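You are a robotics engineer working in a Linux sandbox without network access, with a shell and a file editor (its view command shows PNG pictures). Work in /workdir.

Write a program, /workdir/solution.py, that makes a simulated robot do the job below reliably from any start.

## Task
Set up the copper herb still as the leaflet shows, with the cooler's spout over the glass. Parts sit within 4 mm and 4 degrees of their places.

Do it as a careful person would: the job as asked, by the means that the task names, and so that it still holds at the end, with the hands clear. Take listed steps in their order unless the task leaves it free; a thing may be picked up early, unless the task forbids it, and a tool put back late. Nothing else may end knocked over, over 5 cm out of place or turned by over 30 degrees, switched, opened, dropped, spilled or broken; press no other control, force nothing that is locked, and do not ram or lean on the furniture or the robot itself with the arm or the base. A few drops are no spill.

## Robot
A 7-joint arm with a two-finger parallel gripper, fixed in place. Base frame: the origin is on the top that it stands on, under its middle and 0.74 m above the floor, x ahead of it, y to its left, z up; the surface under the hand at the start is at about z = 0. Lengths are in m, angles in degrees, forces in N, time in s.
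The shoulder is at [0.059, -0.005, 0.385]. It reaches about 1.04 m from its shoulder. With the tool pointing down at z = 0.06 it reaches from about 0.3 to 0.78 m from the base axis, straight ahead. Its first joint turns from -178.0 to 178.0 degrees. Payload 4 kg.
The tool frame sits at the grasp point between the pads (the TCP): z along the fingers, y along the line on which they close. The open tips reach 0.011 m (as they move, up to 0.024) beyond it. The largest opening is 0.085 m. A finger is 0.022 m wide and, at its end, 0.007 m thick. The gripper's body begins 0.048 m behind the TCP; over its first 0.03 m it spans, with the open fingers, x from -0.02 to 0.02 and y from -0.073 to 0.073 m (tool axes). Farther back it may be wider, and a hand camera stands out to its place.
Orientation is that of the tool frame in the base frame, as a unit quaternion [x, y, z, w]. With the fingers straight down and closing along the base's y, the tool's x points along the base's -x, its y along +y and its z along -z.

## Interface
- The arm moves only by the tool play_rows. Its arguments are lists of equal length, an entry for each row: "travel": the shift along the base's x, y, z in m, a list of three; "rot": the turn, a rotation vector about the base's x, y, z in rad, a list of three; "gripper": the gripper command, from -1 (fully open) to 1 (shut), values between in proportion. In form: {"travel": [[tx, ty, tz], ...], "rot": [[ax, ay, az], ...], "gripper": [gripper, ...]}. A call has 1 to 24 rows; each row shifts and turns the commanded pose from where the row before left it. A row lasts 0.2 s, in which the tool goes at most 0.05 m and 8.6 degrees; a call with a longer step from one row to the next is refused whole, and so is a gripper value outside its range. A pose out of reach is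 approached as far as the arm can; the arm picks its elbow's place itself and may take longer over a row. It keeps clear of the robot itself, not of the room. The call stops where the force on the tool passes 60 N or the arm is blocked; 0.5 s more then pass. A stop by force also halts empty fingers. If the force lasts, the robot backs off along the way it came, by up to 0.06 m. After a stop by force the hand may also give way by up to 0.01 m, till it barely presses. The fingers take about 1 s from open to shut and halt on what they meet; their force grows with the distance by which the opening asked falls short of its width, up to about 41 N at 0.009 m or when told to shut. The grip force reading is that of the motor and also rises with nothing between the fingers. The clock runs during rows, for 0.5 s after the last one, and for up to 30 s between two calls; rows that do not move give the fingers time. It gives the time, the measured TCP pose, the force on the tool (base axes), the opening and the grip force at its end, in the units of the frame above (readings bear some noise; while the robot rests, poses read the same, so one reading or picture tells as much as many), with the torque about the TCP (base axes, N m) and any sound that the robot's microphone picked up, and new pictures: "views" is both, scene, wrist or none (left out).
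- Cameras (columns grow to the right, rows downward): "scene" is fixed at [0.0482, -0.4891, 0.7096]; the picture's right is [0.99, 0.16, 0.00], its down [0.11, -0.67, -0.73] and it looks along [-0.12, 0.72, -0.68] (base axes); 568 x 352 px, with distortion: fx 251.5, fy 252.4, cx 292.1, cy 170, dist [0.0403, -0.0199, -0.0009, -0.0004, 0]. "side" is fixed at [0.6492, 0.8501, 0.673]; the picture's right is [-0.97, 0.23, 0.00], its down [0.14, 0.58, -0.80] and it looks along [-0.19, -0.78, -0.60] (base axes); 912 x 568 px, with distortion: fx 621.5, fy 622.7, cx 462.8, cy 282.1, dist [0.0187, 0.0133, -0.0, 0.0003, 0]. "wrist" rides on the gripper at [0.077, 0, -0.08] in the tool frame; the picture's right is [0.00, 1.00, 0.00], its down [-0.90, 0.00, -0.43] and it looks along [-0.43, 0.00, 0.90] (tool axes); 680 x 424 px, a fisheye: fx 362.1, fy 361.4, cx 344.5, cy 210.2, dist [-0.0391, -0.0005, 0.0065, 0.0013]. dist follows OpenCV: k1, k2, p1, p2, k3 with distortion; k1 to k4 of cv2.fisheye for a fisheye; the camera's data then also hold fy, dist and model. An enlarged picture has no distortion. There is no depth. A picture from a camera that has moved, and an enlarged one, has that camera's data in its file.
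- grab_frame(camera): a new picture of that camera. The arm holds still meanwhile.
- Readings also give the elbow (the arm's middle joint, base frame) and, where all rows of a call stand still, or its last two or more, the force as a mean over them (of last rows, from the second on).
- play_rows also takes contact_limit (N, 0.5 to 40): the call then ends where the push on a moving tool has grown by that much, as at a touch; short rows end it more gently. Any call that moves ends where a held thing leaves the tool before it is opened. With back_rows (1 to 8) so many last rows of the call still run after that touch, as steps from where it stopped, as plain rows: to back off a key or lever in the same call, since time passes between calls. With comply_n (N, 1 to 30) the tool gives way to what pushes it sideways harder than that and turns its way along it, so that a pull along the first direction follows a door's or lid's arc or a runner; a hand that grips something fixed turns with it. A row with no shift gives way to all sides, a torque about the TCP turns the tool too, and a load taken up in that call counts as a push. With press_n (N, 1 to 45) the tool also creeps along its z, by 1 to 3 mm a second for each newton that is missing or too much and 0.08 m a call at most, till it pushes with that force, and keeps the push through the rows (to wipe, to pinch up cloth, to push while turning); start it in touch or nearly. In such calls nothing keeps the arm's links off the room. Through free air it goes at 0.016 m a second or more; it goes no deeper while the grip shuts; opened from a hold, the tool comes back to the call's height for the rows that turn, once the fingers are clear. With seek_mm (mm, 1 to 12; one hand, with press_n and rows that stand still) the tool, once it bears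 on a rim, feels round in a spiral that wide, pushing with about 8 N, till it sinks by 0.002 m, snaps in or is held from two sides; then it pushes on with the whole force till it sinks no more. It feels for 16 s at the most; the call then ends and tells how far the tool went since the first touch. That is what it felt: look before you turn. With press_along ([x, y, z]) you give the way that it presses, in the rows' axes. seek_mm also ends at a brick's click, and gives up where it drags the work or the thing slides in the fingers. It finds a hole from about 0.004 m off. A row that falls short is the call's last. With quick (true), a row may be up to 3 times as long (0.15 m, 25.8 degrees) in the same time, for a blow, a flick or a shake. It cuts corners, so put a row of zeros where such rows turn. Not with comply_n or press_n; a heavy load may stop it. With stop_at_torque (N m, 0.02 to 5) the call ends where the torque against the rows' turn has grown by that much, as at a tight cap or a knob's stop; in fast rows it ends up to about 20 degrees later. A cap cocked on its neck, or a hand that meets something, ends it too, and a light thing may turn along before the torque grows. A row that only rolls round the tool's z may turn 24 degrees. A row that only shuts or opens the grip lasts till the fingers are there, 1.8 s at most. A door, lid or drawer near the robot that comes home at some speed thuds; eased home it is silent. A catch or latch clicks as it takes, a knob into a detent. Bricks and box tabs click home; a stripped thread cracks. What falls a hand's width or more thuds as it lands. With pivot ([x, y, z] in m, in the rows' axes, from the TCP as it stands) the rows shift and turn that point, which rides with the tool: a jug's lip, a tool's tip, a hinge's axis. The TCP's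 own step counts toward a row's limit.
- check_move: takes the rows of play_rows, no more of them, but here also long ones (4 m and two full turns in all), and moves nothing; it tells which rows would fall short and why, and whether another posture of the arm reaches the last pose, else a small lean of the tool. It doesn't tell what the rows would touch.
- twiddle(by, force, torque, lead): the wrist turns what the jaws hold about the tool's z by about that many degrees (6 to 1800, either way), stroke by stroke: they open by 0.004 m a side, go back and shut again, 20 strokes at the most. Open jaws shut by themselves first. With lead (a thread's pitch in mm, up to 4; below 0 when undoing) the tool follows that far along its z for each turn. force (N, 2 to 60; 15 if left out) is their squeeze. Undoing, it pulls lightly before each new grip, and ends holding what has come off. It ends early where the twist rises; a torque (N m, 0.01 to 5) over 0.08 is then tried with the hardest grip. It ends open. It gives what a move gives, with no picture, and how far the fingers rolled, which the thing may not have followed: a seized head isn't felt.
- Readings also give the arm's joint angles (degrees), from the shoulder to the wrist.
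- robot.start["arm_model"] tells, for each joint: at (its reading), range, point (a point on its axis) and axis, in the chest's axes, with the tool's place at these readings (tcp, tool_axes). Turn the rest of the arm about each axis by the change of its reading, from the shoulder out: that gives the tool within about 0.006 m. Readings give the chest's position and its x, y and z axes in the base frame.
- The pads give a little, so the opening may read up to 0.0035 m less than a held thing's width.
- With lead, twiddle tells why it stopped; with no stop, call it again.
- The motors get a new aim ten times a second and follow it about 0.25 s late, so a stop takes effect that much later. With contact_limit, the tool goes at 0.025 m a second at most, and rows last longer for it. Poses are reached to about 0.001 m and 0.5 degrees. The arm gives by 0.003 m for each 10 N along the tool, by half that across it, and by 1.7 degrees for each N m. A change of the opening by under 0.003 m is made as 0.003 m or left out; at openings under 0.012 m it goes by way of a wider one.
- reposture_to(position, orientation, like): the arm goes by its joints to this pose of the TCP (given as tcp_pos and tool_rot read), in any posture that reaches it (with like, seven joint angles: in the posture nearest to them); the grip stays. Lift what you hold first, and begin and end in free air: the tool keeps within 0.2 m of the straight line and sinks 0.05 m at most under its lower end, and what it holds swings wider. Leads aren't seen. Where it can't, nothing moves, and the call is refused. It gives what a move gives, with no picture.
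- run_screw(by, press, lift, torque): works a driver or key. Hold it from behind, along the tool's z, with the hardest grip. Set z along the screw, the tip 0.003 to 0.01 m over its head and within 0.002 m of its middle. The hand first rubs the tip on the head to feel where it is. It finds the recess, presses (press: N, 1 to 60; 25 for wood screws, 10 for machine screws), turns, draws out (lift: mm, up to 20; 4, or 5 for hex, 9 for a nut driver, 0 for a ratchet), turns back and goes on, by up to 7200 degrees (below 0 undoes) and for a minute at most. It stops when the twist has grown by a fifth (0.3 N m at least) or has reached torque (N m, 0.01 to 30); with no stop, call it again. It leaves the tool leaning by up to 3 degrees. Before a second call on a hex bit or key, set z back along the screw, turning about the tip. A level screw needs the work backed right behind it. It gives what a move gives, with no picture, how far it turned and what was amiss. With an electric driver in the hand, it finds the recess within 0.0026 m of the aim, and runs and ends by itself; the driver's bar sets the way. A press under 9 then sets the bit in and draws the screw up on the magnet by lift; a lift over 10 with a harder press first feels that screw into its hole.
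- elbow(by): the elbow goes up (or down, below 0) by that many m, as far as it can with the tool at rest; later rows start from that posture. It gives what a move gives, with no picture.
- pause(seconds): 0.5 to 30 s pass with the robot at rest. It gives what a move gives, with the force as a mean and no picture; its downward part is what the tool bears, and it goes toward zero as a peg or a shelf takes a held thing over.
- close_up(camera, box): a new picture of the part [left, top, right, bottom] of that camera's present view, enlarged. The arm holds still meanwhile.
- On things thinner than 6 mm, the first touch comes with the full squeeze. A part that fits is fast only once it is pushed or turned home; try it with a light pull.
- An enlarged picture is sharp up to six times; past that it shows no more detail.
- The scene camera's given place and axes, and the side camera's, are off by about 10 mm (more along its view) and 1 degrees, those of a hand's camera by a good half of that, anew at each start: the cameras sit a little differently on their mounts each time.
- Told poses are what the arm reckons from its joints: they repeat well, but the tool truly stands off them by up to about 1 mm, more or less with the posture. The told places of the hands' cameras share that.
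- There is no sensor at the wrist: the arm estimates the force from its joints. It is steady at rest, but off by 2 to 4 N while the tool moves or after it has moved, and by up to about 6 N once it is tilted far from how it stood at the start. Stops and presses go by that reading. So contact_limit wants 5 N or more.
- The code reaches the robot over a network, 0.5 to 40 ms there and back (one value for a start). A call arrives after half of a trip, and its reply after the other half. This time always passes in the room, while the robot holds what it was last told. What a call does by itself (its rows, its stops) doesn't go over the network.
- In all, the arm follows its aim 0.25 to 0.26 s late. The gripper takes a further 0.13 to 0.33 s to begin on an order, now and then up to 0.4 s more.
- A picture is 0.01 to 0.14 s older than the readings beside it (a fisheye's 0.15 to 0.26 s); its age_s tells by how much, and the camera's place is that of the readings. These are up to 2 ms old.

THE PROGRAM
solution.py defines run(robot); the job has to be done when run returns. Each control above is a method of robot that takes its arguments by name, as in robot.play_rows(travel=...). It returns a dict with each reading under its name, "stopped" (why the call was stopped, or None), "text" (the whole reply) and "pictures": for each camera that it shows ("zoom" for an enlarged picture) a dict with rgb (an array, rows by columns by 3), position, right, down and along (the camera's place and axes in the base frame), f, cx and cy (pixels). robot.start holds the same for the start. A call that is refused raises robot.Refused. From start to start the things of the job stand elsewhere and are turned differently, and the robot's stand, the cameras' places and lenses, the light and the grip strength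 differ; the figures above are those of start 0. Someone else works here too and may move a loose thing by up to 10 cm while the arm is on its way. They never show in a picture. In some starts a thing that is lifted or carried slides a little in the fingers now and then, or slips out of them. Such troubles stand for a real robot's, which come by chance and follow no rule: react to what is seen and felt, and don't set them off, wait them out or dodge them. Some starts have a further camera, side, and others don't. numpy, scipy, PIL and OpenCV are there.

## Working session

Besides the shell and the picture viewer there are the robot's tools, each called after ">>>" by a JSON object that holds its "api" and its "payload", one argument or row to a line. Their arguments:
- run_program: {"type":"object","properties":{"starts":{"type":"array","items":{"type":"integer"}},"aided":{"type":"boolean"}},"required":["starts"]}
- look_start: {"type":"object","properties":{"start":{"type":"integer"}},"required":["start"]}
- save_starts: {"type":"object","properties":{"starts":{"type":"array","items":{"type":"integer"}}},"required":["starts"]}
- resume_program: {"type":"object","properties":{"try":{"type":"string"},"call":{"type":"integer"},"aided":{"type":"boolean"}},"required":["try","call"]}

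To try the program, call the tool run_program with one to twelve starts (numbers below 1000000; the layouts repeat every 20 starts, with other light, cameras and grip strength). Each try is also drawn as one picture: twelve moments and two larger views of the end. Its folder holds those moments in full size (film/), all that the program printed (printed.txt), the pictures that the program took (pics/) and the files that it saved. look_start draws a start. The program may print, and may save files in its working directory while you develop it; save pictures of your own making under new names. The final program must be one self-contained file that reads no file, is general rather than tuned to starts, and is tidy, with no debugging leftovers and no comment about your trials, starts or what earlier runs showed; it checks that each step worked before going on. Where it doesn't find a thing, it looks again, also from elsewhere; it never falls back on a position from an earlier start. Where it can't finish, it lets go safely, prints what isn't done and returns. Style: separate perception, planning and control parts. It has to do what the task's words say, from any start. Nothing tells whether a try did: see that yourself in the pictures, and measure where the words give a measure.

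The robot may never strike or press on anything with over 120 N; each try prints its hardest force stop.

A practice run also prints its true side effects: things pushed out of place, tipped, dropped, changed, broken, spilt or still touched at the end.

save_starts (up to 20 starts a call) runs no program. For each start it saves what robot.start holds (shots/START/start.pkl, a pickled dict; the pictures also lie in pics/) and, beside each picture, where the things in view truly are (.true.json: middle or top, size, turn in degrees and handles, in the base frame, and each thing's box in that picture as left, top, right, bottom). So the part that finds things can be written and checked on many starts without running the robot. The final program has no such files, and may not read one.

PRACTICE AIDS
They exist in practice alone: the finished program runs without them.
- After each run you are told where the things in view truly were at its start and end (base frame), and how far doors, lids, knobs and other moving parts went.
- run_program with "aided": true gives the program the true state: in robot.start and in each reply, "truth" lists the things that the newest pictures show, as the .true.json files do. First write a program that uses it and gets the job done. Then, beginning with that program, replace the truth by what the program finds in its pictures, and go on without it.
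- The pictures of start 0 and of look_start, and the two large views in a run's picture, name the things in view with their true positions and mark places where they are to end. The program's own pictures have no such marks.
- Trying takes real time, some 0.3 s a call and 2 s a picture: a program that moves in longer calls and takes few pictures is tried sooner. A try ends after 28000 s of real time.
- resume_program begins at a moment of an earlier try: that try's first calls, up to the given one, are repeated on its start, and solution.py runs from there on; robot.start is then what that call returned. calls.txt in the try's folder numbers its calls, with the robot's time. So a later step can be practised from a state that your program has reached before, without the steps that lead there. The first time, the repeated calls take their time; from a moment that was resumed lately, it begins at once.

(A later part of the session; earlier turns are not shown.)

```bash
cd /workdir; cat > tools_dump.py <<'E'
import pickle, json, numpy as np
for s in range(20):
    st=pickle.load(open(f'shots/{s}/start.pkl','rb'))
    if s==0:
        for k,v in st.items():
            if k=='pictures':
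                for c,p in v.items(): print(c,{a:(b if a!='rgb' else b.shape) for a,b in p.items()})
            else: print(k,':',v)
    th={}
    for c in st['pictures']:
        for t in json.load(open(f'shots/{s}/pics/000_{c}.true.json'))['things']: th[t['name']]=t
    print('---',s,st['tcp_pos'],st['tool_rot'],{c:(p['rgb'].shape,np.round(p['position'],2).tolist()) for c,p in st['pictures'].items()})
    for n,t in sorted(th.items()): print('   ',n,t['centre'],t['size'],t['yaw'],t['tilt'],t['foot_top_z'], 'r=%.2f'%np.hypot(*t['centre'][:2]))
E
python3 tools_dump.py
```

```text
stopped : None
text : time: 0.0
tcp_pos: [0.5226, 0.1497, 0.3407]
tool_rot: [0.0, 1.0, 0.0, 0.0]
wrist_force: [0.0, 0.0, 0.0]
moment: [0.02, 0.0, -0.01]
grip_width: 0.0851
gripper_force: 0.1
joint angles: [-10.4, 35.4, -48.8, 82.1, 26.9, 74.6, 139.8]
elbow: [0.294, -0.051, 0.731]
chest position: [0.0001, -0.0001, 0.3849]
chest axes: [[1.0, -0.0002, 0.0], [0.0002, 1.0, 0.0], [0.0, 0.0, 1.0]]
time : 0.0
tcp_pos : [0.5226, 0.1497, 0.3407]
tool_rot : [0.0, 1.0, 0.0, 0.0]
wrist_force : [0.0, 0.0, 0.0]
moment : [0.02, 0.0, -0.01]
grip_width : 0.0851
gripper_force : 0.1
joint angles : [-10.4, 35.4, -48.8, 82.1, 26.9, 74.6, 139.8]
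elbow : [0.294, -0.051, 0.731]
chest position : [0.0001, -0.0001, 0.3849]
chest axes : [[1.0, -0.0002, 0.0], [0.0002, 1.0, 0.0], [0.0, 0.0, 1.0]]
scene {'position': array([ 0.0482, -0.4891,  0.7096]), 'right': array([0.987 , 0.1607, 0.    ]), 'down': array([ 0.1091, -0.6701, -0.7342]), 'along': array([-0.1179,  0.7246, -0.679 ]), 'f': 251.5, 'cx': 292.1, 'cy': 170.0, 'fy': 252.4, 'dist': array([ 0.0403, -0.0199, -0.0009, -0.0004,  0.    ]), 'model': 'radial', 'age_s': 0.052, 'rgb': (352, 568, 3)}
wrist {'position': array([0.4466, 0.1501, 0.4206]), 'right': array([1.1e-03, 1.0e+00, 3.0e-04]), 'down': array([ 0.9038, -0.0011,  0.428 ]), 'along': array([ 4.280e-01, -2.000e-04, -9.038e-01]), 'f': 362.1, 'cx': 344.5, 'cy': 210.2, 'fy': 361.4, 'dist': array([-0.0391, -0.0005,  0.0065,  0.0013]), 'model': 'fisheye', 'age_s': 0.202, 'rgb': (424, 680, 3)}
side {'position': array([0.6492, 0.8501, 0.673 ]), 'right': array([-0.9728,  0.2318,  0.    ]), 'down': array([ 0.1392,  0.5842, -0.7996]), 'along': array([-0.1853, -0.7778, -0.6006]), 'f': 621.5, 'cx': 462.8, 'cy': 282.1, 'fy': 622.7, 'dist': array([ 0.0187,  0.0133, -0.    ,  0.0003,  0.    ]), 'model': 'radial', 'age_s': 0.07, 'rgb': (568, 912, 3)}
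arm_model : {'at': [-10.45, 35.37, -48.83, 82.09, 26.86, 74.63, 139.77], 'range': [[-175.0, 175.0], [-126.0, 126.0], [-175.0, 175.0], [2.0, 145.0], [-175.0, 175.0], [-117.0, 117.0], [-175.0, 175.0]], 'point': [[0.06, 0.0, -0.1283], [0.059, -0.0053, 0.0], [0.1776, -0.0336, 0.1716], [0.2943, -0.0509, 0.3459], [0.4447, 0.0837, 0.2934], [0.5226, 0.1497, 0.2653], [0.5225, 0.1498, 0.0978]], 'axis': [[0.0, 0.0, 1.0], [0.1814, 0.9834, 0.0], [-0.5693, 0.105, -0.8154], [-0.4842, 0.7587, 0.4358], [-0.7364, -0.6223, 0.2653], [-0.6454, 0.7638, 0.0001], [0.0003, 0.0001, 1.0]], 'slides': [False, False, False, False, False, False, False], 'tcp': [0.5224, 0.1498, -0.0442], 'tool_axes': [[-1.0, 0.0005, 0.0003], [0.0005, 1.0, -0.0001], [-0.0003, -0.0001, -1.0]]}
--- 0 [0.5226, 0.1497, 0.3407] [0.0, 1.0, 0.0, 0.0] {'scene': ((352, 568, 3), [0.05, -0.49, 0.71]), 'wrist': ((424, 680, 3), [0.45, 0.15, 0.42]), 'side': ((568, 912, 3), [0.65, 0.85, 0.67])}
    copper cooler [0.391, -0.158, 0.053] [0.099, 0.058, 0.105] -104.0 0 [0.0, 0.105] r=0.42
    copper onion dome [0.153, -0.149, 0.044] [0.082, 0.082, 0.088] 145.0 0 [0.0, 0.088] r=0.21
    copper still pot [0.68, 0.142, 0.047] [0.11, 0.11, 0.094] -151.0 0 [0.0, 0.094] r=0.69
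    herb basket [0.811, 0.286, 0.022] [0.056, 0.056, 0.043] -132.0 0 [0.0, 0.043] r=0.86
    iron pot stand [0.684, 0.347, 0.029] [0.089, 0.089, 0.058] -154.0 0 [0.0, 0.058] r=0.77
    liqueur glass [0.231, -0.259, 0.034] [0.048, 0.048, 0.068] 147.0 0 [0.0, 0.068] r=0.35
    pipe rest [0.546, -0.008, 0.04] [0.18, 0.056, 0.079] -136.0 0 [0.0, 0.079] r=0.55
    spirit burner [0.512, 0.245, 0.02] [0.048, 0.048, 0.04] -6.0 0 [0.0, 0.04] r=0.57
    still base [0.355, 0.136, 0.058] [0.3, 0.124, 0.116] 127.0 0 [0.0, 0.116] r=0.38
    swan neck pipe [0.546, -0.008, 0.074] [0.153, 0.018, 0.112] -136.0 0 [0.018, 0.13] r=0.55
--- 1 [0.5044, -0.032, 0.3124] [0.0, 1.0, 0.0, 0.0] {'scene': ((352, 568, 3), [0.22, -0.49, 0.71]), 'wrist': ((424, 680, 3), [0.43, -0.03, 0.39]), 'side': ((568, 912, 3), [0.41, 0.77, 0.66])}
    copper cooler [0.261, -0.303, 0.053] [0.099, 0.058, 0.105] -10.0 0 [0.0, 0.105] r=0.40
    copper onion dome [0.051, -0.191, 0.044] [0.082, 0.082, 0.088] 127.0 0 [0.0, 0.088] r=0.20
    copper still pot [0.536, -0.019, 0.047] [0.11, 0.11, 0.094] -136.0 0 [0.0, 0.094] r=0.54
    herb basket [0.632, 0.075, 0.022] [0.056, 0.056, 0.043] -156.0 0 [0.0, 0.043] r=0.64
    iron pot stand [0.611, 0.263, 0.029] [0.089, 0.089, 0.058] -143.0 0 [0.0, 0.058] r=0.67
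    leaflet [0.578, -0.338, 0.133] [0.42, 0.193, 0.265] -140.0 0 [0.0, 0.265] r=0.67
    liqueur glass [0.07, -0.302, 0.034] [0.048, 0.048, 0.068] -25.0 0 [0.0, 0.068] r=0.31
    pipe rest [0.383, -0.192, 0.04] [0.18, 0.056, 0.079] -165.0 0 [0.0, 0.079] r=0.43
    spirit burner [0.554, 0.139, 0.02] [0.048, 0.048, 0.04] 75.0 0 [0.0, 0.04] r=0.57
    still base [0.299, 0.001, 0.058] [0.3, 0.124, 0.116] 60.0 0 [0.0, 0.116] r=0.30
    swan neck pipe [0.383, -0.192, 0.074] [0.153, 0.018, 0.112] -165.0 0 [0.018, 0.13] r=0.43
    wicker basket [0.863, 0.0, 0.065] [0.36, 0.25, 0.13] -133.0 0 [0.0, 0.13] r=0.86
--- 2 [0.232, -0.4043, 0.3416] [0.0, 1.0, 0.0, 0.0] {'scene': ((352, 568, 3), [0.06, -0.5, 0.55]), 'wrist': ((424, 680, 3), [0.16, -0.4, 0.42]), 'side': ((568, 912, 3), [-0.06, -0.87, 0.85])}
    copper cooler [0.157, -0.581, 0.053] [0.099, 0.058, 0.105] 172.0 0 [0.0, 0.105] r=0.60
    copper onion dome [0.155, -0.705, 0.044] [0.082, 0.082, 0.088] 13.0 0 [0.0, 0.088] r=0.72
    copper still pot [0.378, -0.146, 0.047] [0.11, 0.11, 0.094] 4.0 0 [0.0, 0.094] r=0.41
    herb basket [0.392, 0.017, 0.022] [0.056, 0.056, 0.043] 71.0 0 [0.0, 0.043] r=0.39
    iron pot stand [0.161, -0.232, 0.029] [0.089, 0.089, 0.058] -23.0 0 [0.0, 0.058] r=0.28
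    leaflet [0.605, -0.419, 0.133] [0.42, 0.193, 0.265] -81.0 0 [0.0, 0.265] r=0.74
    liqueur glass [0.315, -0.673, 0.034] [0.048, 0.048, 0.068] 113.0 0 [0.0, 0.068] r=0.74
    pipe rest [0.426, -0.385, 0.04] [0.18, 0.056, 0.079] -89.0 0 [0.0, 0.079] r=0.57
    spirit burner [0.203, -0.046, 0.02] [0.048, 0.048, 0.04] 12.0 0 [0.0, 0.04] r=0.21
    still base [0.162, -0.462, 0.058] [0.3, 0.124, 0.116] -1.0 0 [0.0, 0.116] r=0.49
    swan neck pipe [0.426, -0.385, 0.074] [0.153, 0.018, 0.112] -89.0 0 [0.018, 0.13] r=0.57
--- 3 [0.5234, -0.1457, 0.3127] [0.0, 1.0, 0.0, 0.0] {'scene': ((352, 568, 3), [0.06, -0.5, 0.71]), 'wrist': ((424, 680, 3), [0.45, -0.14, 0.39]), 'side': ((568, 912, 3), [0.71, -1.04, 1.03])}
    copper cooler [0.758, -0.225, 0.053] [0.099, 0.058, 0.105] -92.0 0 [0.0, 0.105] r=0.79
    copper onion dome [0.748, -0.403, 0.044] [0.082, 0.082, 0.088] -125.0 0 [0.0, 0.088] r=0.85
    copper still pot [0.532, 0.072, 0.047] [0.11, 0.11, 0.094] -55.0 0 [0.0, 0.094] r=0.54
    herb basket [0.366, 0.2, 0.022] [0.056, 0.056, 0.043] 147.0 0 [0.0, 0.043] r=0.42
    iron pot stand [0.317, 0.062, 0.029] [0.089, 0.089, 0.058] 100.0 0 [0.0, 0.058] r=0.32
    leaflet [0.809, 0.087, 0.133] [0.42, 0.193, 0.265] -50.0 0 [0.0, 0.265] r=0.81
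    liqueur glass [0.58, -0.282, 0.034] [0.048, 0.048, 0.068] -156.0 0 [0.0, 0.068] r=0.64
    pipe rest [0.644, -0.098, 0.04] [0.18, 0.056, 0.079] -60.0 0 [0.0, 0.079] r=0.65
    spirit burner [0.431, -0.008, 0.02] [0.048, 0.048, 0.04] -43.0 0 [0.0, 0.04] r=0.43
    still base [0.429, -0.228, 0.058] [0.3, 0.124, 0.116] 35.0 0 [0.0, 0.116] r=0.49
    swan neck pipe [0.644, -0.098, 0.074] [0.153, 0.018, 0.112] -60.0 0 [0.018, 0.13] r=0.65
--- 4 [0.4224, 0.2747, 0.3037] [-0.001, 1.0, -0.001, 0.001] {'scene': ((352, 568, 3), [0.06, -0.49, 0.55]), 'wrist': ((424, 680, 3), [0.34, 0.28, 0.38]), 'side': ((568, 912, 3), [0.37, -0.41, 0.85])}
    copper cooler [0.471, -0.151, 0.053] [0.099, 0.058, 0.105] 170.0 0 [0.0, 0.105] r=0.49
    copper onion dome [0.298, -0.137, 0.044] [0.082, 0.082, 0.088] -101.0 0 [0.0, 0.088] r=0.33
    copper still pot [0.75, 0.135, 0.047] [0.11, 0.11, 0.094] -132.0 0 [0.0, 0.094] r=0.76
    herb basket [0.699, 0.341, 0.022] [0.056, 0.056, 0.043] -19.0 0 [0.0, 0.043] r=0.78
    iron pot stand [0.797, 0.429, 0.029] [0.089, 0.089, 0.058] 139.0 0 [0.0, 0.058] r=0.91
    liqueur glass [0.366, -0.023, 0.034] [0.048, 0.048, 0.068] 10.0 0 [0.0, 0.068] r=0.37
    pipe rest [0.577, 0.013, 0.04] [0.18, 0.056, 0.079] -150.0 0 [0.0, 0.079] r=0.58
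    spirit burner [0.663, 0.203, 0.02] [0.048, 0.048, 0.04] -30.0 0 [0.0, 0.04] r=0.69
    still base [0.464, 0.184, 0.058] [0.3, 0.124, 0.116] 39.0 0 [0.0, 0.116] r=0.50
    swan neck pipe [0.577, 0.013, 0.074] [0.153, 0.018, 0.112] -150.0 0 [0.018, 0.13] r=0.58
--- 5 [0.4028, 0.3653, 0.3146] [0.001, 1.0, 0.0, 0.0] {'scene': ((352, 568, 3), [0.4, 0.65, 0.71]), 'wrist': ((424, 680, 3), [0.33, 0.36, 0.39]), 'side': ((568, 912, 3), [0.93, -0.28, 0.86])}
    copper cooler [0.75, 0.336, 0.053] [0.099, 0.058, 0.105] 99.0 0 [0.0, 0.105] r=0.82
    copper onion dome [0.885, 0.353, 0.044] [0.082, 0.082, 0.088] 51.0 0 [0.0, 0.088] r=0.95
    copper still pot [0.384, 0.391, 0.047] [0.11, 0.11, 0.094] 4.0 0 [0.0, 0.094] r=0.55
    herb basket [0.1, 0.29, 0.022] [0.056, 0.056, 0.043] 83.0 0 [0.0, 0.043] r=0.31
    iron pot stand [0.288, 0.155, 0.029] [0.089, 0.089, 0.058] 157.0 0 [0.0, 0.058] r=0.33
    leaflet [0.56, 0.631, 0.133] [0.42, 0.193, 0.265] -6.0 0 [0.0, 0.265] r=0.84
    liqueur glass [0.73, 0.108, 0.034] [0.048, 0.048, 0.068] 58.0 0 [0.0, 0.068] r=0.74
    pipe rest [0.602, 0.34, 0.04] [0.18, 0.056, 0.079] -4.0 0 [0.0, 0.079] r=0.69
    spirit burner [0.264, 0.337, 0.02] [0.048, 0.048, 0.04] -33.0 0 [0.0, 0.04] r=0.43
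    still base [0.547, 0.222, 0.058] [0.3, 0.124, 0.116] 1.0 0 [0.0, 0.116] r=0.59
    swan neck pipe [0.602, 0.34, 0.074] [0.153, 0.018, 0.112] -4.0 0 [0.018, 0.13] r=0.69
--- 6 [0.3914, 0.2656, 0.3207] [-0.001, 1.0, 0.0, 0.0] {'scene': ((352, 568, 3), [0.22, 0.64, 0.55]), 'wrist': ((424, 680, 3), [0.32, 0.26, 0.4]), 'side': ((568, 912, 3), [-0.42, 0.92, 1.04])}
    copper cooler [0.356, 0.1, 0.053] [0.099, 0.058, 0.105] -25.0 0 [0.0, 0.105] r=0.37
    copper onion dome [0.216, -0.074, 0.044] [0.082, 0.082, 0.088] 28.0 0 [0.0, 0.088] r=0.23
    copper still pot [0.41, 0.53, 0.047] [0.11, 0.11, 0.094] -170.0 0 [0.0, 0.094] r=0.67
    funnel [0.51, -0.07, 0.063] [0.135, 0.115, 0.125] -70.0 0 [0.0, 0.125] r=0.51
    glass storage jar [0.65, 0.02, 0.082] [0.1, 0.1, 0.164] -90.0 0 [0.0, 0.164] r=0.65
    herb basket [0.269, 0.592, 0.022] [0.056, 0.056, 0.043] -88.0 0 [0.0, 0.043] r=0.65
    iron pot stand [0.125, 0.562, 0.029] [0.089, 0.089, 0.058] 179.0 0 [0.0, 0.058] r=0.58
    leaflet [0.619, 0.353, 0.133] [0.42, 0.193, 0.265] -86.0 0 [0.0, 0.265] r=0.71
    lid [0.65, 0.02, 0.167] [0.1, 0.1, 0.025] -90.0 0 [0.154, 0.18] r=0.65
    liqueur glass [0.429, 0.33, 0.034] [0.048, 0.048, 0.068] -70.0 0 [0.0, 0.068] r=0.54
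    pipe rest [0.35, 0.301, 0.04] [0.18, 0.056, 0.079] -90.0 0 [0.0, 0.079] r=0.46
    spirit burner [0.352, 0.652, 0.02] [0.048, 0.048, 0.04] -157.0 0 [0.0, 0.04] r=0.74
    still base [0.164, 0.322, 0.058] [0.3, 0.124, 0.116] 124.0 0 [0.0, 0.116] r=0.36
    swan neck pipe [0.35, 0.301, 0.074] [0.153, 0.018, 0.112] -90.0 0 [0.018, 0.13] r=0.46
--- 7 [0.5379, -0.0798, 0.3609] [-0.001, 1.0, 0.0, 0.001] {'scene': ((352, 568, 3), [0.22, -0.49, 0.71]), 'wrist': ((424, 680, 3), [0.46, -0.08, 0.44]), 'side': ((568, 912, 3), [0.68, -1.0, 0.98])}
    copper cooler [0.506, -0.308, 0.053] [0.099, 0.058, 0.105] -81.0 0 [0.0, 0.105] r=0.59
    copper onion dome [0.672, -0.271, 0.044] [0.082, 0.082, 0.088] -167.0 0 [0.0, 0.088] r=0.72
    copper still pot [0.408, 0.19, 0.047] [0.11, 0.11, 0.094] -48.0 0 [0.0, 0.094] r=0.45
    herb basket [0.302, 0.262, 0.022] [0.056, 0.056, 0.043] -65.0 0 [0.0, 0.043] r=0.40
    iron pot stand [0.169, 0.218, 0.029] [0.089, 0.089, 0.058] 128.0 0 [0.0, 0.058] r=0.28
    leaflet [0.692, 0.23, 0.133] [0.42, 0.193, 0.265] -47.0 0 [0.0, 0.265] r=0.73
    liqueur glass [0.623, -0.111, 0.034] [0.048, 0.048, 0.068] -20.0 0 [0.0, 0.068] r=0.63
    pipe rest [0.521, -0.006, 0.04] [0.18, 0.056, 0.079] -62.0 0 [0.0, 0.079] r=0.52
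    spirit burner [0.235, 0.357, 0.02] [0.048, 0.048, 0.04] -150.0 0 [0.0, 0.04] r=0.43
    still base [0.331, -0.157, 0.058] [0.3, 0.124, 0.116] 69.0 0 [0.0, 0.116] r=0.37
    swan neck pipe [0.521, -0.006, 0.074] [0.153, 0.018, 0.112] -62.0 0 [0.018, 0.13] r=0.52
--- 8 [0.3805, -0.3711, 0.3557] [0.0, 1.0, 0.0, 0.0] {'scene': ((352, 568, 3), [0.22, 0.64, 0.71]), 'wrist': ((424, 680, 3), [0.3, -0.37, 0.44]), 'side': ((568, 912, 3), [0.62, -0.79, 0.66])}
    copper cooler [0.717, -0.095, 0.053] [0.099, 0.058, 0.105] -157.0 0 [0.0, 0.105] r=0.72
    copper onion dome [0.591, -0.273, 0.044] [0.082, 0.082, 0.088] 38.0 0 [0.0, 0.088] r=0.65
    copper still pot [0.463, 0.143, 0.047] [0.11, 0.11, 0.094] 33.0 0 [0.0, 0.094] r=0.48
    herb basket [0.347, 0.22, 0.022] [0.056, 0.056, 0.043] -35.0 0 [0.0, 0.043] r=0.41
    iron pot stand [0.272, 0.143, 0.029] [0.089, 0.089, 0.058] 56.0 0 [0.0, 0.058] r=0.31
    liqueur glass [0.655, -0.353, 0.034] [0.048, 0.048, 0.068] 65.0 0 [0.0, 0.068] r=0.74
    spirit burner [0.336, 0.072, 0.02] [0.048, 0.048, 0.04] -51.0 0 [0.0, 0.04] r=0.34
    still base [0.435, -0.116, 0.058] [0.3, 0.124, 0.116] 129.0 0 [0.0, 0.116] r=0.45
    swan neck pipe [0.55, -0.035, 0.074] [0.153, 0.018, 0.112] -55.0 0 [0.018, 0.13] r=0.55
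--- 9 [0.3811, 0.3887, 0.3214] [0.002, 1.0, 0.001, 0.001] {'scene': ((352, 568, 3), [0.4, -0.49, 0.71]), 'wrist': ((424, 680, 3), [0.3, 0.39, 0.4]), 'side': ((568, 912, 3), [0.76, 0.78, 0.68])}
    copper cooler [0.342, -0.136, 0.053] [0.099, 0.058, 0.105] 133.0 0 [0.0, 0.105] r=0.37
    copper onion dome [0.199, -0.04, 0.044] [0.082, 0.082, 0.088] 126.0 0 [0.0, 0.088] r=0.20
    copper still pot [0.614, 0.136, 0.047] [0.11, 0.11, 0.094] -158.0 0 [0.0, 0.094] r=0.63
    herb basket [0.645, 0.346, 0.022] [0.056, 0.056, 0.043] -139.0 0 [0.0, 0.043] r=0.73
    iron pot stand [0.742, 0.22, 0.029] [0.089, 0.089, 0.058] -133.0 0 [0.0, 0.058] r=0.77
    liqueur glass [0.285, -0.261, 0.034] [0.048, 0.048, 0.068] 61.0 0 [0.0, 0.068] r=0.39
    spirit burner [0.423, 0.269, 0.02] [0.048, 0.048, 0.04] 4.0 0 [0.0, 0.04] r=0.50
    still base [0.339, 0.139, 0.058] [0.3, 0.124, 0.116] 150.0 0 [0.0, 0.116] r=0.37
    swan neck pipe [0.5, -0.028, 0.074] [0.153, 0.018, 0.112] -123.0 0 [0.018, 0.13] r=0.50
--- 10 [0.501, 0.2103, 0.2892] [0.001, 1.0, 0.001, 0.0] {'scene': ((352, 568, 3), [0.4, 0.64, 0.71]), 'wrist': ((424, 680, 3), [0.42, 0.21, 0.37]), 'side': ((568, 912, 3), [1.19, -0.12, 0.73])}
    copper cooler [0.784, 0.42, 0.053] [0.099, 0.058, 0.105] -113.0 0 [0.0, 0.105] r=0.89
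    copper onion dome [0.895, 0.215, 0.044] [0.082, 0.082, 0.088] 109.0 0 [0.0, 0.088] r=0.92
    copper still pot [0.369, 0.396, 0.047] [0.11, 0.11, 0.094] 82.0 0 [0.0, 0.094] r=0.54
    herb basket [0.297, 0.174, 0.022] [0.056, 0.056, 0.043] -109.0 0 [0.0, 0.043] r=0.34
    iron pot stand [0.238, 0.312, 0.029] [0.089, 0.089, 0.058] 1.0 0 [0.0, 0.058] r=0.39
    liqueur glass [0.752, 0.151, 0.034] [0.048, 0.048, 0.068] -109.0 0 [0.0, 0.068] r=0.77
    pipe rest [0.566, 0.421, 0.04] [0.18, 0.056, 0.079] -17.0 0 [0.0, 0.079] r=0.71
    spirit burner [0.098, 0.407, 0.02] [0.048, 0.048, 0.04] 97.0 0 [0.0, 0.04] r=0.42
    still base [0.535, 0.169, 0.058] [0.3, 0.124, 0.116] 14.0 0 [0.0, 0.116] r=0.56
    swan neck pipe [0.566, 0.421, 0.074] [0.153, 0.018, 0.112] -17.0 0 [0.018, 0.13] r=0.71
--- 11 [0.5326, -0.1103, 0.2829] [0.0, 1.0, -0.001, 0.001] {'scene': ((352, 568, 3), [0.4, 0.49, 0.55]), 'wrist': ((424, 680, 3), [0.46, -0.11, 0.36]), 'side': ((568, 912, 3), [0.62, 0.63, 0.86])}
    copper cooler [0.229, -0.172, 0.053] [0.099, 0.058, 0.105] -23.0 0 [0.0, 0.105] r=0.29
    copper onion dome [0.399, -0.186, 0.044] [0.082, 0.082, 0.088] -38.0 0 [0.0, 0.088] r=0.44
    copper still pot [0.669, 0.095, 0.047] [0.11, 0.11, 0.094] -137.0 0 [0.0, 0.094] r=0.68
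    funnel [0.311, -0.41, 0.063] [0.135, 0.115, 0.125] -115.0 0 [0.0, 0.125] r=0.51
    glass storage jar [0.474, -0.446, 0.082] [0.1, 0.1, 0.164] -135.0 0 [0.0, 0.164] r=0.65
    herb basket [0.762, 0.214, 0.022] [0.056, 0.056, 0.043] 179.0 0 [0.0, 0.043] r=0.79
    iron pot stand [0.631, 0.366, 0.029] [0.089, 0.089, 0.058] 137.0 0 [0.0, 0.058] r=0.73
    leaflet [0.681, -0.211, 0.133] [0.42, 0.193, 0.265] -133.0 0 [0.0, 0.265] r=0.71
    lid [0.474, -0.446, 0.167] [0.1, 0.1, 0.025] -135.0 0 [0.154, 0.18] r=0.65
    liqueur glass [0.362, -0.092, 0.034] [0.048, 0.048, 0.068] -122.0 0 [0.0, 0.068] r=0.37
    pipe rest [0.553, -0.05, 0.04] [0.18, 0.056, 0.079] -105.0 0 [0.0, 0.079] r=0.56
    spirit burner [0.487, 0.246, 0.02] [0.048, 0.048, 0.04] -145.0 0 [0.0, 0.04] r=0.55
    still base [0.399, 0.156, 0.058] [0.3, 0.124, 0.116] 142.0 0 [0.0, 0.116] r=0.43
    swan neck pipe [0.553, -0.05, 0.074] [0.153, 0.018, 0.112] -105.0 0 [0.018, 0.13] r=0.56
--- 12 [0.3808, 0.2397, 0.3303] [0.0, 1.0, 0.0, 0.0] {'scene': ((352, 568, 3), [0.05, 0.64, 0.71]), 'wrist': ((424, 680, 3), [0.31, 0.24, 0.41]), 'side': ((568, 912, 3), [1.22, -0.21, 1.07])}
    copper cooler [0.713, 0.452, 0.053] [0.099, 0.058, 0.105] -148.0 0 [0.0, 0.105] r=0.84
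    copper onion dome [0.883, 0.203, 0.044] [0.082, 0.082, 0.088] -72.0 0 [0.0, 0.088] r=0.91
    copper still pot [0.358, 0.397, 0.047] [0.11, 0.11, 0.094] 103.0 0 [0.0, 0.094] r=0.53
    herb basket [0.294, 0.21, 0.022] [0.056, 0.056, 0.043] 23.0 0 [0.0, 0.043] r=0.36
    iron pot stand [0.212, 0.347, 0.029] [0.089, 0.089, 0.058] 92.0 0 [0.0, 0.058] r=0.41
    liqueur glass [0.728, 0.216, 0.034] [0.048, 0.048, 0.068] 126.0 0 [0.0, 0.068] r=0.76
    pipe rest [0.533, 0.415, 0.04] [0.18, 0.056, 0.079] -2.0 0 [0.0, 0.079] r=0.68
    spirit burner [0.411, 0.223, 0.02] [0.048, 0.048, 0.04] 79.0 0 [0.0, 0.04] r=0.47
    still base [0.598, 0.188, 0.058] [0.3, 0.124, 0.116] 97.0 0 [0.0, 0.116] r=0.63
    swan neck pipe [0.533, 0.415, 0.074] [0.153, 0.018, 0.112] -2.0 0 [0.018, 0.13] r=0.68
--- 13 [0.3762, -0.282, 0.3146] [-0.001, 1.0, 0.0, 0.002] {'scene': ((352, 568, 3), [0.05, 0.49, 0.71]), 'wrist': ((424, 680, 3), [0.3, -0.28, 0.39]), 'side': ((568, 912, 3), [0.68, -0.78, 0.63])}
    copper cooler [0.677, -0.139, 0.053] [0.099, 0.058, 0.105] -125.0 0 [0.0, 0.105] r=0.69
    copper onion dome [0.635, -0.358, 0.044] [0.082, 0.082, 0.088] 63.0 0 [0.0, 0.088] r=0.73
    copper still pot [0.371, 0.128, 0.047] [0.11, 0.11, 0.094] -44.0 0 [0.0, 0.094] r=0.39
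    herb basket [0.277, 0.291, 0.022] [0.056, 0.056, 0.043] 96.0 0 [0.0, 0.043] r=0.40
    iron pot stand [0.185, 0.226, 0.029] [0.089, 0.089, 0.058] 57.0 0 [0.0, 0.058] r=0.29
    liqueur glass [0.562, -0.193, 0.034] [0.048, 0.048, 0.068] -16.0 0 [0.0, 0.068] r=0.59
    spirit burner [0.189, -0.018, 0.02] [0.048, 0.048, 0.04] 179.0 0 [0.0, 0.04] r=0.19
    still base [0.412, -0.146, 0.058] [0.3, 0.124, 0.116] 51.0 0 [0.0, 0.116] r=0.44
    swan neck pipe [0.535, 0.053, 0.074] [0.153, 0.018, 0.112] -44.0 0 [0.018, 0.13] r=0.54
--- 14 [0.259, -0.4502, 0.2578] [0.0, 1.0, -0.001, 0.0] {'scene': ((352, 568, 3), [0.22, 0.48, 0.55]), 'wrist': ((424, 680, 3), [0.18, -0.45, 0.34]), 'side': ((568, 912, 3), [0.87, -0.9, 0.65])}
    copper cooler [0.793, -0.22, 0.053] [0.099, 0.058, 0.105] 23.0 0 [0.0, 0.105] r=0.82
    copper onion dome [0.845, -0.39, 0.044] [0.082, 0.082, 0.088] 57.0 0 [0.0, 0.088] r=0.93
    copper still pot [0.521, 0.074, 0.047] [0.11, 0.11, 0.094] -101.0 0 [0.0, 0.094] r=0.53
    herb basket [0.266, 0.14, 0.022] [0.056, 0.056, 0.043] -12.0 0 [0.0, 0.043] r=0.30
    iron pot stand [0.308, -0.101, 0.029] [0.089, 0.089, 0.058] 167.0 0 [0.0, 0.058] r=0.32
    liqueur glass [0.705, -0.332, 0.034] [0.048, 0.048, 0.068] 113.0 0 [0.0, 0.068] r=0.78
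    spirit burner [0.404, 0.001, 0.02] [0.048, 0.048, 0.04] 63.0 0 [0.0, 0.04] r=0.40
    still base [0.462, -0.269, 0.058] [0.3, 0.124, 0.116] 12.0 0 [0.0, 0.116] r=0.53
    swan neck pipe [0.667, -0.062, 0.074] [0.153, 0.018, 0.112] -27.0 0 [0.018, 0.13] r=0.67
--- 15 [0.3904, 0.2461, 0.2873] [-0.001, 1.0, 0.001, 0.0] {'scene': ((352, 568, 3), [0.39, -0.64, 0.71]), 'wrist': ((424, 680, 3), [0.31, 0.25, 0.37]), 'side': ((568, 912, 3), [0.53, -1.0, 1.05])}
    ball of twine [0.134, 0.403, 0.035] [0.073, 0.073, 0.07] -45.0 0 [0.0, 0.07] r=0.42
    copper cooler [0.634, -0.174, 0.053] [0.099, 0.058, 0.105] 93.0 0 [0.0, 0.105] r=0.66
    copper onion dome [0.756, -0.256, 0.044] [0.082, 0.082, 0.088] 164.0 0 [0.0, 0.088] r=0.80
    copper still pot [0.428, 0.178, 0.047] [0.11, 0.11, 0.094] -55.0 0 [0.0, 0.094] r=0.46
    herb basket [0.296, 0.273, 0.022] [0.056, 0.056, 0.043] -172.0 0 [0.0, 0.043] r=0.40
    iron pot stand [0.208, 0.188, 0.029] [0.089, 0.089, 0.058] -70.0 0 [0.0, 0.058] r=0.28
    leaflet [0.715, 0.191, 0.133] [0.42, 0.193, 0.265] -46.0 0 [0.0, 0.265] r=0.74
    liqueur glass [0.582, 0.075, 0.034] [0.048, 0.048, 0.068] -8.0 0 [0.0, 0.068] r=0.59
    pipe rest [0.539, -0.024, 0.04] [0.18, 0.056, 0.079] -33.0 0 [0.0, 0.079] r=0.54
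    spirit burner [0.26, 0.082, 0.02] [0.048, 0.048, 0.04] -97.0 0 [0.0, 0.04] r=0.27
    still base [0.338, -0.135, 0.058] [0.3, 0.124, 0.116] -96.0 0 [0.0, 0.116] r=0.36
    swan neck pipe [0.539, -0.024, 0.074] [0.153, 0.018, 0.112] -33.0 0 [0.018, 0.13] r=0.54
    wicker basket [0.354, 0.509, 0.065] [0.36, 0.25, 0.13] -43.0 0 [0.0, 0.13] r=0.62
--- 16 [0.2711, 0.4234, 0.271] [0.001, 1.0, 0.001, 0.0] {'scene': ((352, 568, 3), [0.23, -0.64, 0.71]), 'wrist': ((424, 680, 3), [0.19, 0.42, 0.35]), 'side': ((568, 912, 3), [1.2, 0.09, 0.7])}
    ball of twine [0.01, 0.38, 0.035] [0.073, 0.073, 0.07] 0.0 0 [0.0, 0.07] r=0.38
    copper cooler [0.691, 0.445, 0.053] [0.099, 0.058, 0.105] 95.0 0 [0.0, 0.105] r=0.82
    copper onion dome [0.858, 0.218, 0.044] [0.082, 0.082, 0.088] -21.0 0 [0.0, 0.088] r=0.89
    copper still pot [0.323, 0.387, 0.047] [0.11, 0.11, 0.094] -175.0 0 [0.0, 0.094] r=0.50
    herb basket [0.191, 0.406, 0.022] [0.056, 0.056, 0.043] -21.0 0 [0.0, 0.043] r=0.45
    iron pot stand [0.182, 0.274, 0.029] [0.089, 0.089, 0.058] -93.0 0 [0.0, 0.058] r=0.33
    leaflet [0.54, 0.649, 0.133] [0.42, 0.193, 0.265] 4.0 0 [0.0, 0.265] r=0.84
    liqueur glass [0.741, 0.254, 0.034] [0.048, 0.048, 0.068] 13.0 0 [0.0, 0.068] r=0.78
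    pipe rest [0.533, 0.4, 0.04] [0.18, 0.056, 0.079] 13.0 0 [0.0, 0.079] r=0.67
    spirit burner [0.368, 0.163, 0.02] [0.048, 0.048, 0.04] 161.0 0 [0.0, 0.04] r=0.40
    still base [0.567, 0.154, 0.058] [0.3, 0.124, 0.116] 97.0 0 [0.0, 0.116] r=0.59
    swan neck pipe [0.533, 0.4, 0.074] [0.153, 0.018, 0.112] 13.0 0 [0.018, 0.13] r=0.67
    wicker basket [0.09, 0.61, 0.065] [0.36, 0.25, 0.13] 2.0 0 [0.0, 0.13] r=0.62
--- 17 [0.281, 0.3322, 0.2706] [0.0, 1.0, 0.001, 0.0] {'scene': ((352, 568, 3), [0.22, -0.64, 0.71]), 'wrist': ((424, 680, 3), [0.2, 0.33, 0.35]), 'side': ((568, 912, 3), [0.98, -0.25, 0.65])}
    ball of twine [-0.09, 0.38, 0.035] [0.073, 0.073, 0.07] 0.0 0 [0.0, 0.07] r=0.39
    copper cooler [0.615, 0.449, 0.053] [0.099, 0.058, 0.105] 175.0 0 [0.0, 0.105] r=0.76
    copper onion dome [0.734, 0.315, 0.044] [0.082, 0.082, 0.088] -112.0 0 [0.0, 0.088] r=0.80
    copper still pot [0.269, 0.412, 0.047] [0.11, 0.11, 0.094] 6.0 0 [0.0, 0.094] r=0.49
    herb basket [0.101, 0.338, 0.022] [0.056, 0.056, 0.043] 177.0 0 [0.0, 0.043] r=0.35
    iron pot stand [0.18, 0.23, 0.029] [0.089, 0.089, 0.058] -108.0 0 [0.0, 0.058] r=0.29
    leaflet [0.437, 0.598, 0.133] [0.42, 0.193, 0.265] 1.0 0 [0.0, 0.265] r=0.74
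    liqueur glass [0.72, 0.167, 0.034] [0.048, 0.048, 0.068] -172.0 0 [0.0, 0.068] r=0.74
    pipe rest [0.455, 0.429, 0.04] [0.18, 0.056, 0.079] -5.0 0 [0.0, 0.079] r=0.63
    spirit burner [0.328, 0.298, 0.02] [0.048, 0.048, 0.04] 75.0 0 [0.0, 0.04] r=0.44
    still base [0.496, 0.152, 0.058] [0.3, 0.124, 0.116] 74.0 0 [0.0, 0.116] r=0.52
    swan neck pipe [0.455, 0.429, 0.074] [0.153, 0.018, 0.112] -5.0 0 [0.018, 0.13] r=0.63
--- 18 [0.5272, 0.1714, 0.2811] [0.001, 1.0, 0.0, -0.001] {'scene': ((352, 568, 3), [0.23, -0.49, 0.71]), 'wrist': ((424, 680, 3), [0.45, 0.17, 0.36]), 'side': ((568, 912, 3), [0.73, -0.81, 0.67])}
    copper cooler [0.708, -0.106, 0.053] [0.099, 0.058, 0.105] 142.0 0 [0.0, 0.105] r=0.72
    copper onion dome [0.757, -0.315, 0.044] [0.082, 0.082, 0.088] -61.0 0 [0.0, 0.088] r=0.82
    copper still pot [0.461, 0.142, 0.047] [0.11, 0.11, 0.094] -44.0 0 [0.0, 0.094] r=0.48
    herb basket [0.27, 0.318, 0.022] [0.056, 0.056, 0.043] 33.0 0 [0.0, 0.043] r=0.42
    iron pot stand [0.331, 0.063, 0.029] [0.089, 0.089, 0.058] 41.0 0 [0.0, 0.058] r=0.34
    leaflet [0.744, 0.153, 0.133] [0.42, 0.193, 0.265] -50.0 0 [0.0, 0.265] r=0.76
    liqueur glass [0.589, -0.311, 0.034] [0.048, 0.048, 0.068] 99.0 0 [0.0, 0.068] r=0.67
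    pipe rest [0.573, 0.021, 0.04] [0.18, 0.056, 0.079] -37.0 0 [0.0, 0.079] r=0.57
    spirit burner [0.191, -0.067, 0.02] [0.048, 0.048, 0.04] -113.0 0 [0.0, 0.04] r=0.20
    still base [0.447, -0.142, 0.058] [0.3, 0.124, 0.116] -20.0 0 [0.0, 0.116] r=0.47
    swan neck pipe [0.573, 0.021, 0.074] [0.153, 0.018, 0.112] -37.0 0 [0.018, 0.13] r=0.57
    wicker basket [0.389, 0.474, 0.065] [0.36, 0.25, 0.13] -43.0 0 [0.0, 0.13] r=0.61
--- 19 [0.3804, -0.2875, 0.3069] [0.001, 1.0, 0.0, 0.001] {'scene': ((352, 568, 3), [0.23, 0.49, 0.55]), 'wrist': ((424, 680, 3), [0.3, -0.29, 0.39]), 'side': ((568, 912, 3), [1.08, 0.19, 0.8])}
    copper cooler [0.267, -0.072, 0.053] [0.099, 0.058, 0.105] 117.0 0 [0.0, 0.105] r=0.28
    copper onion dome [0.165, -0.298, 0.044] [0.082, 0.082, 0.088] 28.0 0 [0.0, 0.088] r=0.34
    copper still pot [0.665, -0.343, 0.047] [0.11, 0.11, 0.094] 0.0 0 [0.0, 0.094] r=0.75
    funnel [0.08, -0.46, 0.063] [0.135, 0.115, 0.125] -160.0 0 [0.0, 0.125] r=0.47
    glass storage jar [0.17, -0.6, 0.082] [0.1, 0.1, 0.164] -180.0 0 [0.0, 0.164] r=0.62
    herb basket [0.781, -0.247, 0.022] [0.056, 0.056, 0.043] -19.0 0 [0.0, 0.043] r=0.82
    iron pot stand [0.743, -0.136, 0.029] [0.089, 0.089, 0.058] 175.0 0 [0.0, 0.058] r=0.76
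    leaflet [0.535, -0.543, 0.133] [0.42, 0.193, 0.265] -174.0 0 [0.0, 0.265] r=0.76
    lid [0.17, -0.6, 0.167] [0.1, 0.1, 0.025] -180.0 0 [0.154, 0.18] r=0.62
    liqueur glass [0.284, -0.261, 0.034] [0.048, 0.048, 0.068] -46.0 0 [0.0, 0.068] r=0.39
    pipe rest [0.458, -0.352, 0.04] [0.18, 0.056, 0.079] 170.0 0 [0.0, 0.079] r=0.58
    spirit burner [0.913, -0.233, 0.02] [0.048, 0.048, 0.04] -170.0 0 [0.0, 0.04] r=0.94
    still base [0.5, -0.21, 0.058] [0.3, 0.124, 0.116] 180.0 0 [0.0, 0.116] r=0.54
    swan neck pipe [0.458, -0.352, 0.074] [0.153, 0.018, 0.112] 170.0 0 [0.018, 0.13] r=0.58
```

```bash
cd /workdir; mkdir -p v; python3 - <<'E'
import cv2, numpy as np
for cam,cols,w in (('side',2,912),('wrist',3,680),('scene',3,568)):
    ims=[]
    for s in range(20):
        im=cv2.imread(f'shots/{s}/pics/000_{cam}.png')
        if im is None: im=np.zeros_like(ims[0])
        cv2.putText(im,str(s),(5,25),0,0.9,(0,0,255),2)
        ims.append(im)
    per=cols*(2 if cam=='side' else 3)
    for k in range(0,20,per):
        b=ims[k:k+per]
        while len(b)%cols: b.append(np.zeros_like(ims[0]))
        cv2.imwrite(f'v/{cam}_{k}.jpg',np.vstack([np.hstack(b[i:i+cols]) for i in range(0,len(b),cols)]),[1,90])
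E
ls v
cat > solution.py <<'E'
import numpy as np, pickle
from PIL import Image
def run(robot):
    r=robot.close_up(camera='side', box=[190,75,440,325])
    r=robot.close_up(camera='side', box=[190,120,320,250])
    r=robot.close_up(camera='side', box=[290,80,420,210])
    r=robot.close_up(camera='side', box=[240,190,370,320])
    r=robot.close_up(camera='side', box=[320,150,450,280])
    print({k:(v if k!='pictures' else {c:{a:(b if a!='rgb' else b.shape) for a,b in p.items()} for c,p in v.items()}) for k,v in r.items()})
    r=robot.close_up(camera='side', box=[440,270,650,410])
    r=robot.close_up(camera='side', box=[360,220,470,340])
    r=robot.close_up(camera='side', box=[450,165,620,270])
    r=robot.close_up(camera='side', box=[210,300,400,520])
E
```

```text
scene_0.jpg
scene_18.jpg
scene_9.jpg
side_0.jpg
side_12.jpg
side_16.jpg
side_4.jpg
side_8.jpg
wrist_0.jpg
wrist_18.jpg
wrist_9.jpg
```

>>> {"api": "run_program", "payload": {
  "starts": [0],
  "aided": true
}}

```text
start 0: the program ran to its end; ended at 0 s after 9 calls; force stops 0; side effects: none; picture: runs/002_start0/film.png
truly, at the start (base frame, m): still base middle [0.355, 0.136, 0.058], turned 127.0 degrees; spirit burner middle [0.512, 0.245, 0.02], turned -6.0 degrees; iron pot stand middle [0.684, 0.347, 0.029], turned -154.0 degrees; copper still pot middle [0.68, 0.142, 0.047], turned -151.0 degrees; herb basket middle [0.811, 0.286, 0.022], turned -132.0 degrees; copper onion dome middle [0.153, -0.149, 0.044], turned 145.0 degrees; liqueur glass middle [0.231, -0.259, 0.034], turned 147.0 degrees; copper cooler middle [0.391, -0.158, 0.053], turned -104.0 degrees; swan neck pipe middle [0.546, -0.008, 0.074], turned -136.0 degrees; pipe rest middle [0.546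, -0.008, 0.04], turned -136.0 degrees
truly, at the end (base frame, m): still base middle [0.355, 0.136, 0.058], turned 127.0 degrees; spirit burner middle [0.512, 0.245, 0.02], turned -6.0 degrees; iron pot stand middle [0.684, 0.347, 0.029], turned -154.0 degrees; copper still pot middle [0.68, 0.142, 0.047], turned -151.0 degrees; herb basket middle [0.811, 0.286, 0.022], turned -132.0 degrees; copper onion dome middle [0.153, -0.149, 0.044], turned 145.0 degrees; liqueur glass middle [0.231, -0.259, 0.034], turned 147.0 degrees; copper cooler middle [0.391, -0.158, 0.053], turned -104.0 degrees; swan neck pipe middle [0.546, -0.008, 0.074], turned -136.0 degrees; pipe rest middle [0.546, -0.008, 0.04], turned -136.0 degrees
{'stopped': None, 'text': '4.41 times; it has an f, cx and cy of its own', '4.41 times; it has an f, cx and cy of its own': '', 'truth': [{'name': 'still base', 'centre': [0.355, 0.136, 0.058], 'size': [0.3, 0.124, 0.116], 'yaw': 127.0, 'tilt': 0, 'foot_top_z': [0.0, 0.116]}, {'name': 'spirit burner', 'centre': [0.512, 0.245, 0.02], 'size': [0.048, 0.048, 0.04], 'yaw': -6.0, 'tilt': 0, 'foot_top_z': [0.0, 0.04]}, {'name': 'iron pot stand', 'centre': [0.684, 0.347, 0.029], 'size': [0.089, 0.089, 0.058], 'yaw': -154.0, 'tilt': 0, 'foot_top_z': [0.0, 0.058]}, {'name': 'copper still pot', 'centre': [0.68, 0.142, 0.047], 'size': [0.11, 0.11, 0.094], 'yaw': -151.0, 'tilt': 0, 'foot_top_z': [0.0, 0.094]}, {'name': 'herb basket', 'centre': [0.811, 0.286, 0.022], 'size': [0.056, 0.056, 0.043], 'yaw': -132.0, 'tilt': 0, 'foot_top_z': [0.0, 0.043]}, {'name': 'copper onion dome', 'centre': [0.153, -0.149, 0.044], 'size': [0.082, 0.082, 0.088], 'yaw': 145.0, 'tilt': 0, 'foot_top_z': [0.0, 0.088]}, {'name': 'liqueur glass', 'centre': [0.231, -0.259, 0.034], 'size':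 [0.048, 0.048, 0.068], 'yaw': 147.0, 'tilt': 0, 'foot_top_z': [0.0, 0.068]}, {'name': 'copper cooler', 'centre': [0.391, -0.158, 0.053], 'size': [0.099, 0.058, 0.105], 'yaw': -104.0, 'tilt': 0, 'foot_top_z': [0.0, 0.105]}, {'name': 'swan neck pipe', 'centre': [0.546, -0.008, 0.074], 'size': [0.153, 0.018, 0.112], 'yaw': -136.0, 'tilt': 0, 'foot_top_z': [0.018, 0.13]}, {'name': 'pipe rest', 'centre': [0.546, -0.008, 0.04], 'size': [0.18, 0.056, 0.079], 'yaw': -136.0, 'tilt': 0, 'foot_top_z': [0.0, 0.079]}], 'pictures': {'zoom': {'position': array([0.6492, 0.8501, 0.673 ]), 'right': array([-0.9728,  0.2318,  0.    ]), 'down': array([ 0.1392,  0.5842, -0.7996]), 'along': array([-0.1853, -0.7778, -0.6006]), 'f': 2740.8, 'cx': 798.6, 'cy': 580.7, 'age_s': 0.101, 'rgb': (572, 912, 3)}}}
```

```bash
cd /workdir; ls -R runs/002_start0; cat runs/002_start0/calls.txt
```

```text
runs/002_start0:
calls.txt
film
film.png
pics
printed.txt
solution.py

runs/002_start0/film:
00_0s.png
01_0s.png
02_0s.png
03_0s.png
04_0s.png
05_0s.png
06_0s.png
07_0s.png
08_0s.png
09_0s.png
10_0s.png
11_0s.png

runs/002_start0/pics:
000_scene.json
000_scene.png
000_side.json
000_side.png
000_wrist.json
000_wrist.png
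001_zoom.json
001_zoom.png
002_zoom.json
002_zoom.png
003_zoom.json
003_zoom.png
004_zoom.json
004_zoom.png
005_zoom.json
005_zoom.png
006_zoom.json
006_zoom.png
007_zoom.json
007_zoom.png
008_zoom.json
008_zoom.png
009_zoom.json
009_zoom.png
1 0.1 s close_up
2 0.1 s close_up
3 0.2 s close_up
4 0.2 s close_up
5 0.2 s close_up
6 0.3 s close_up
7 0.3 s close_up
8 0.4 s close_up
9 0.4 s close_up
```

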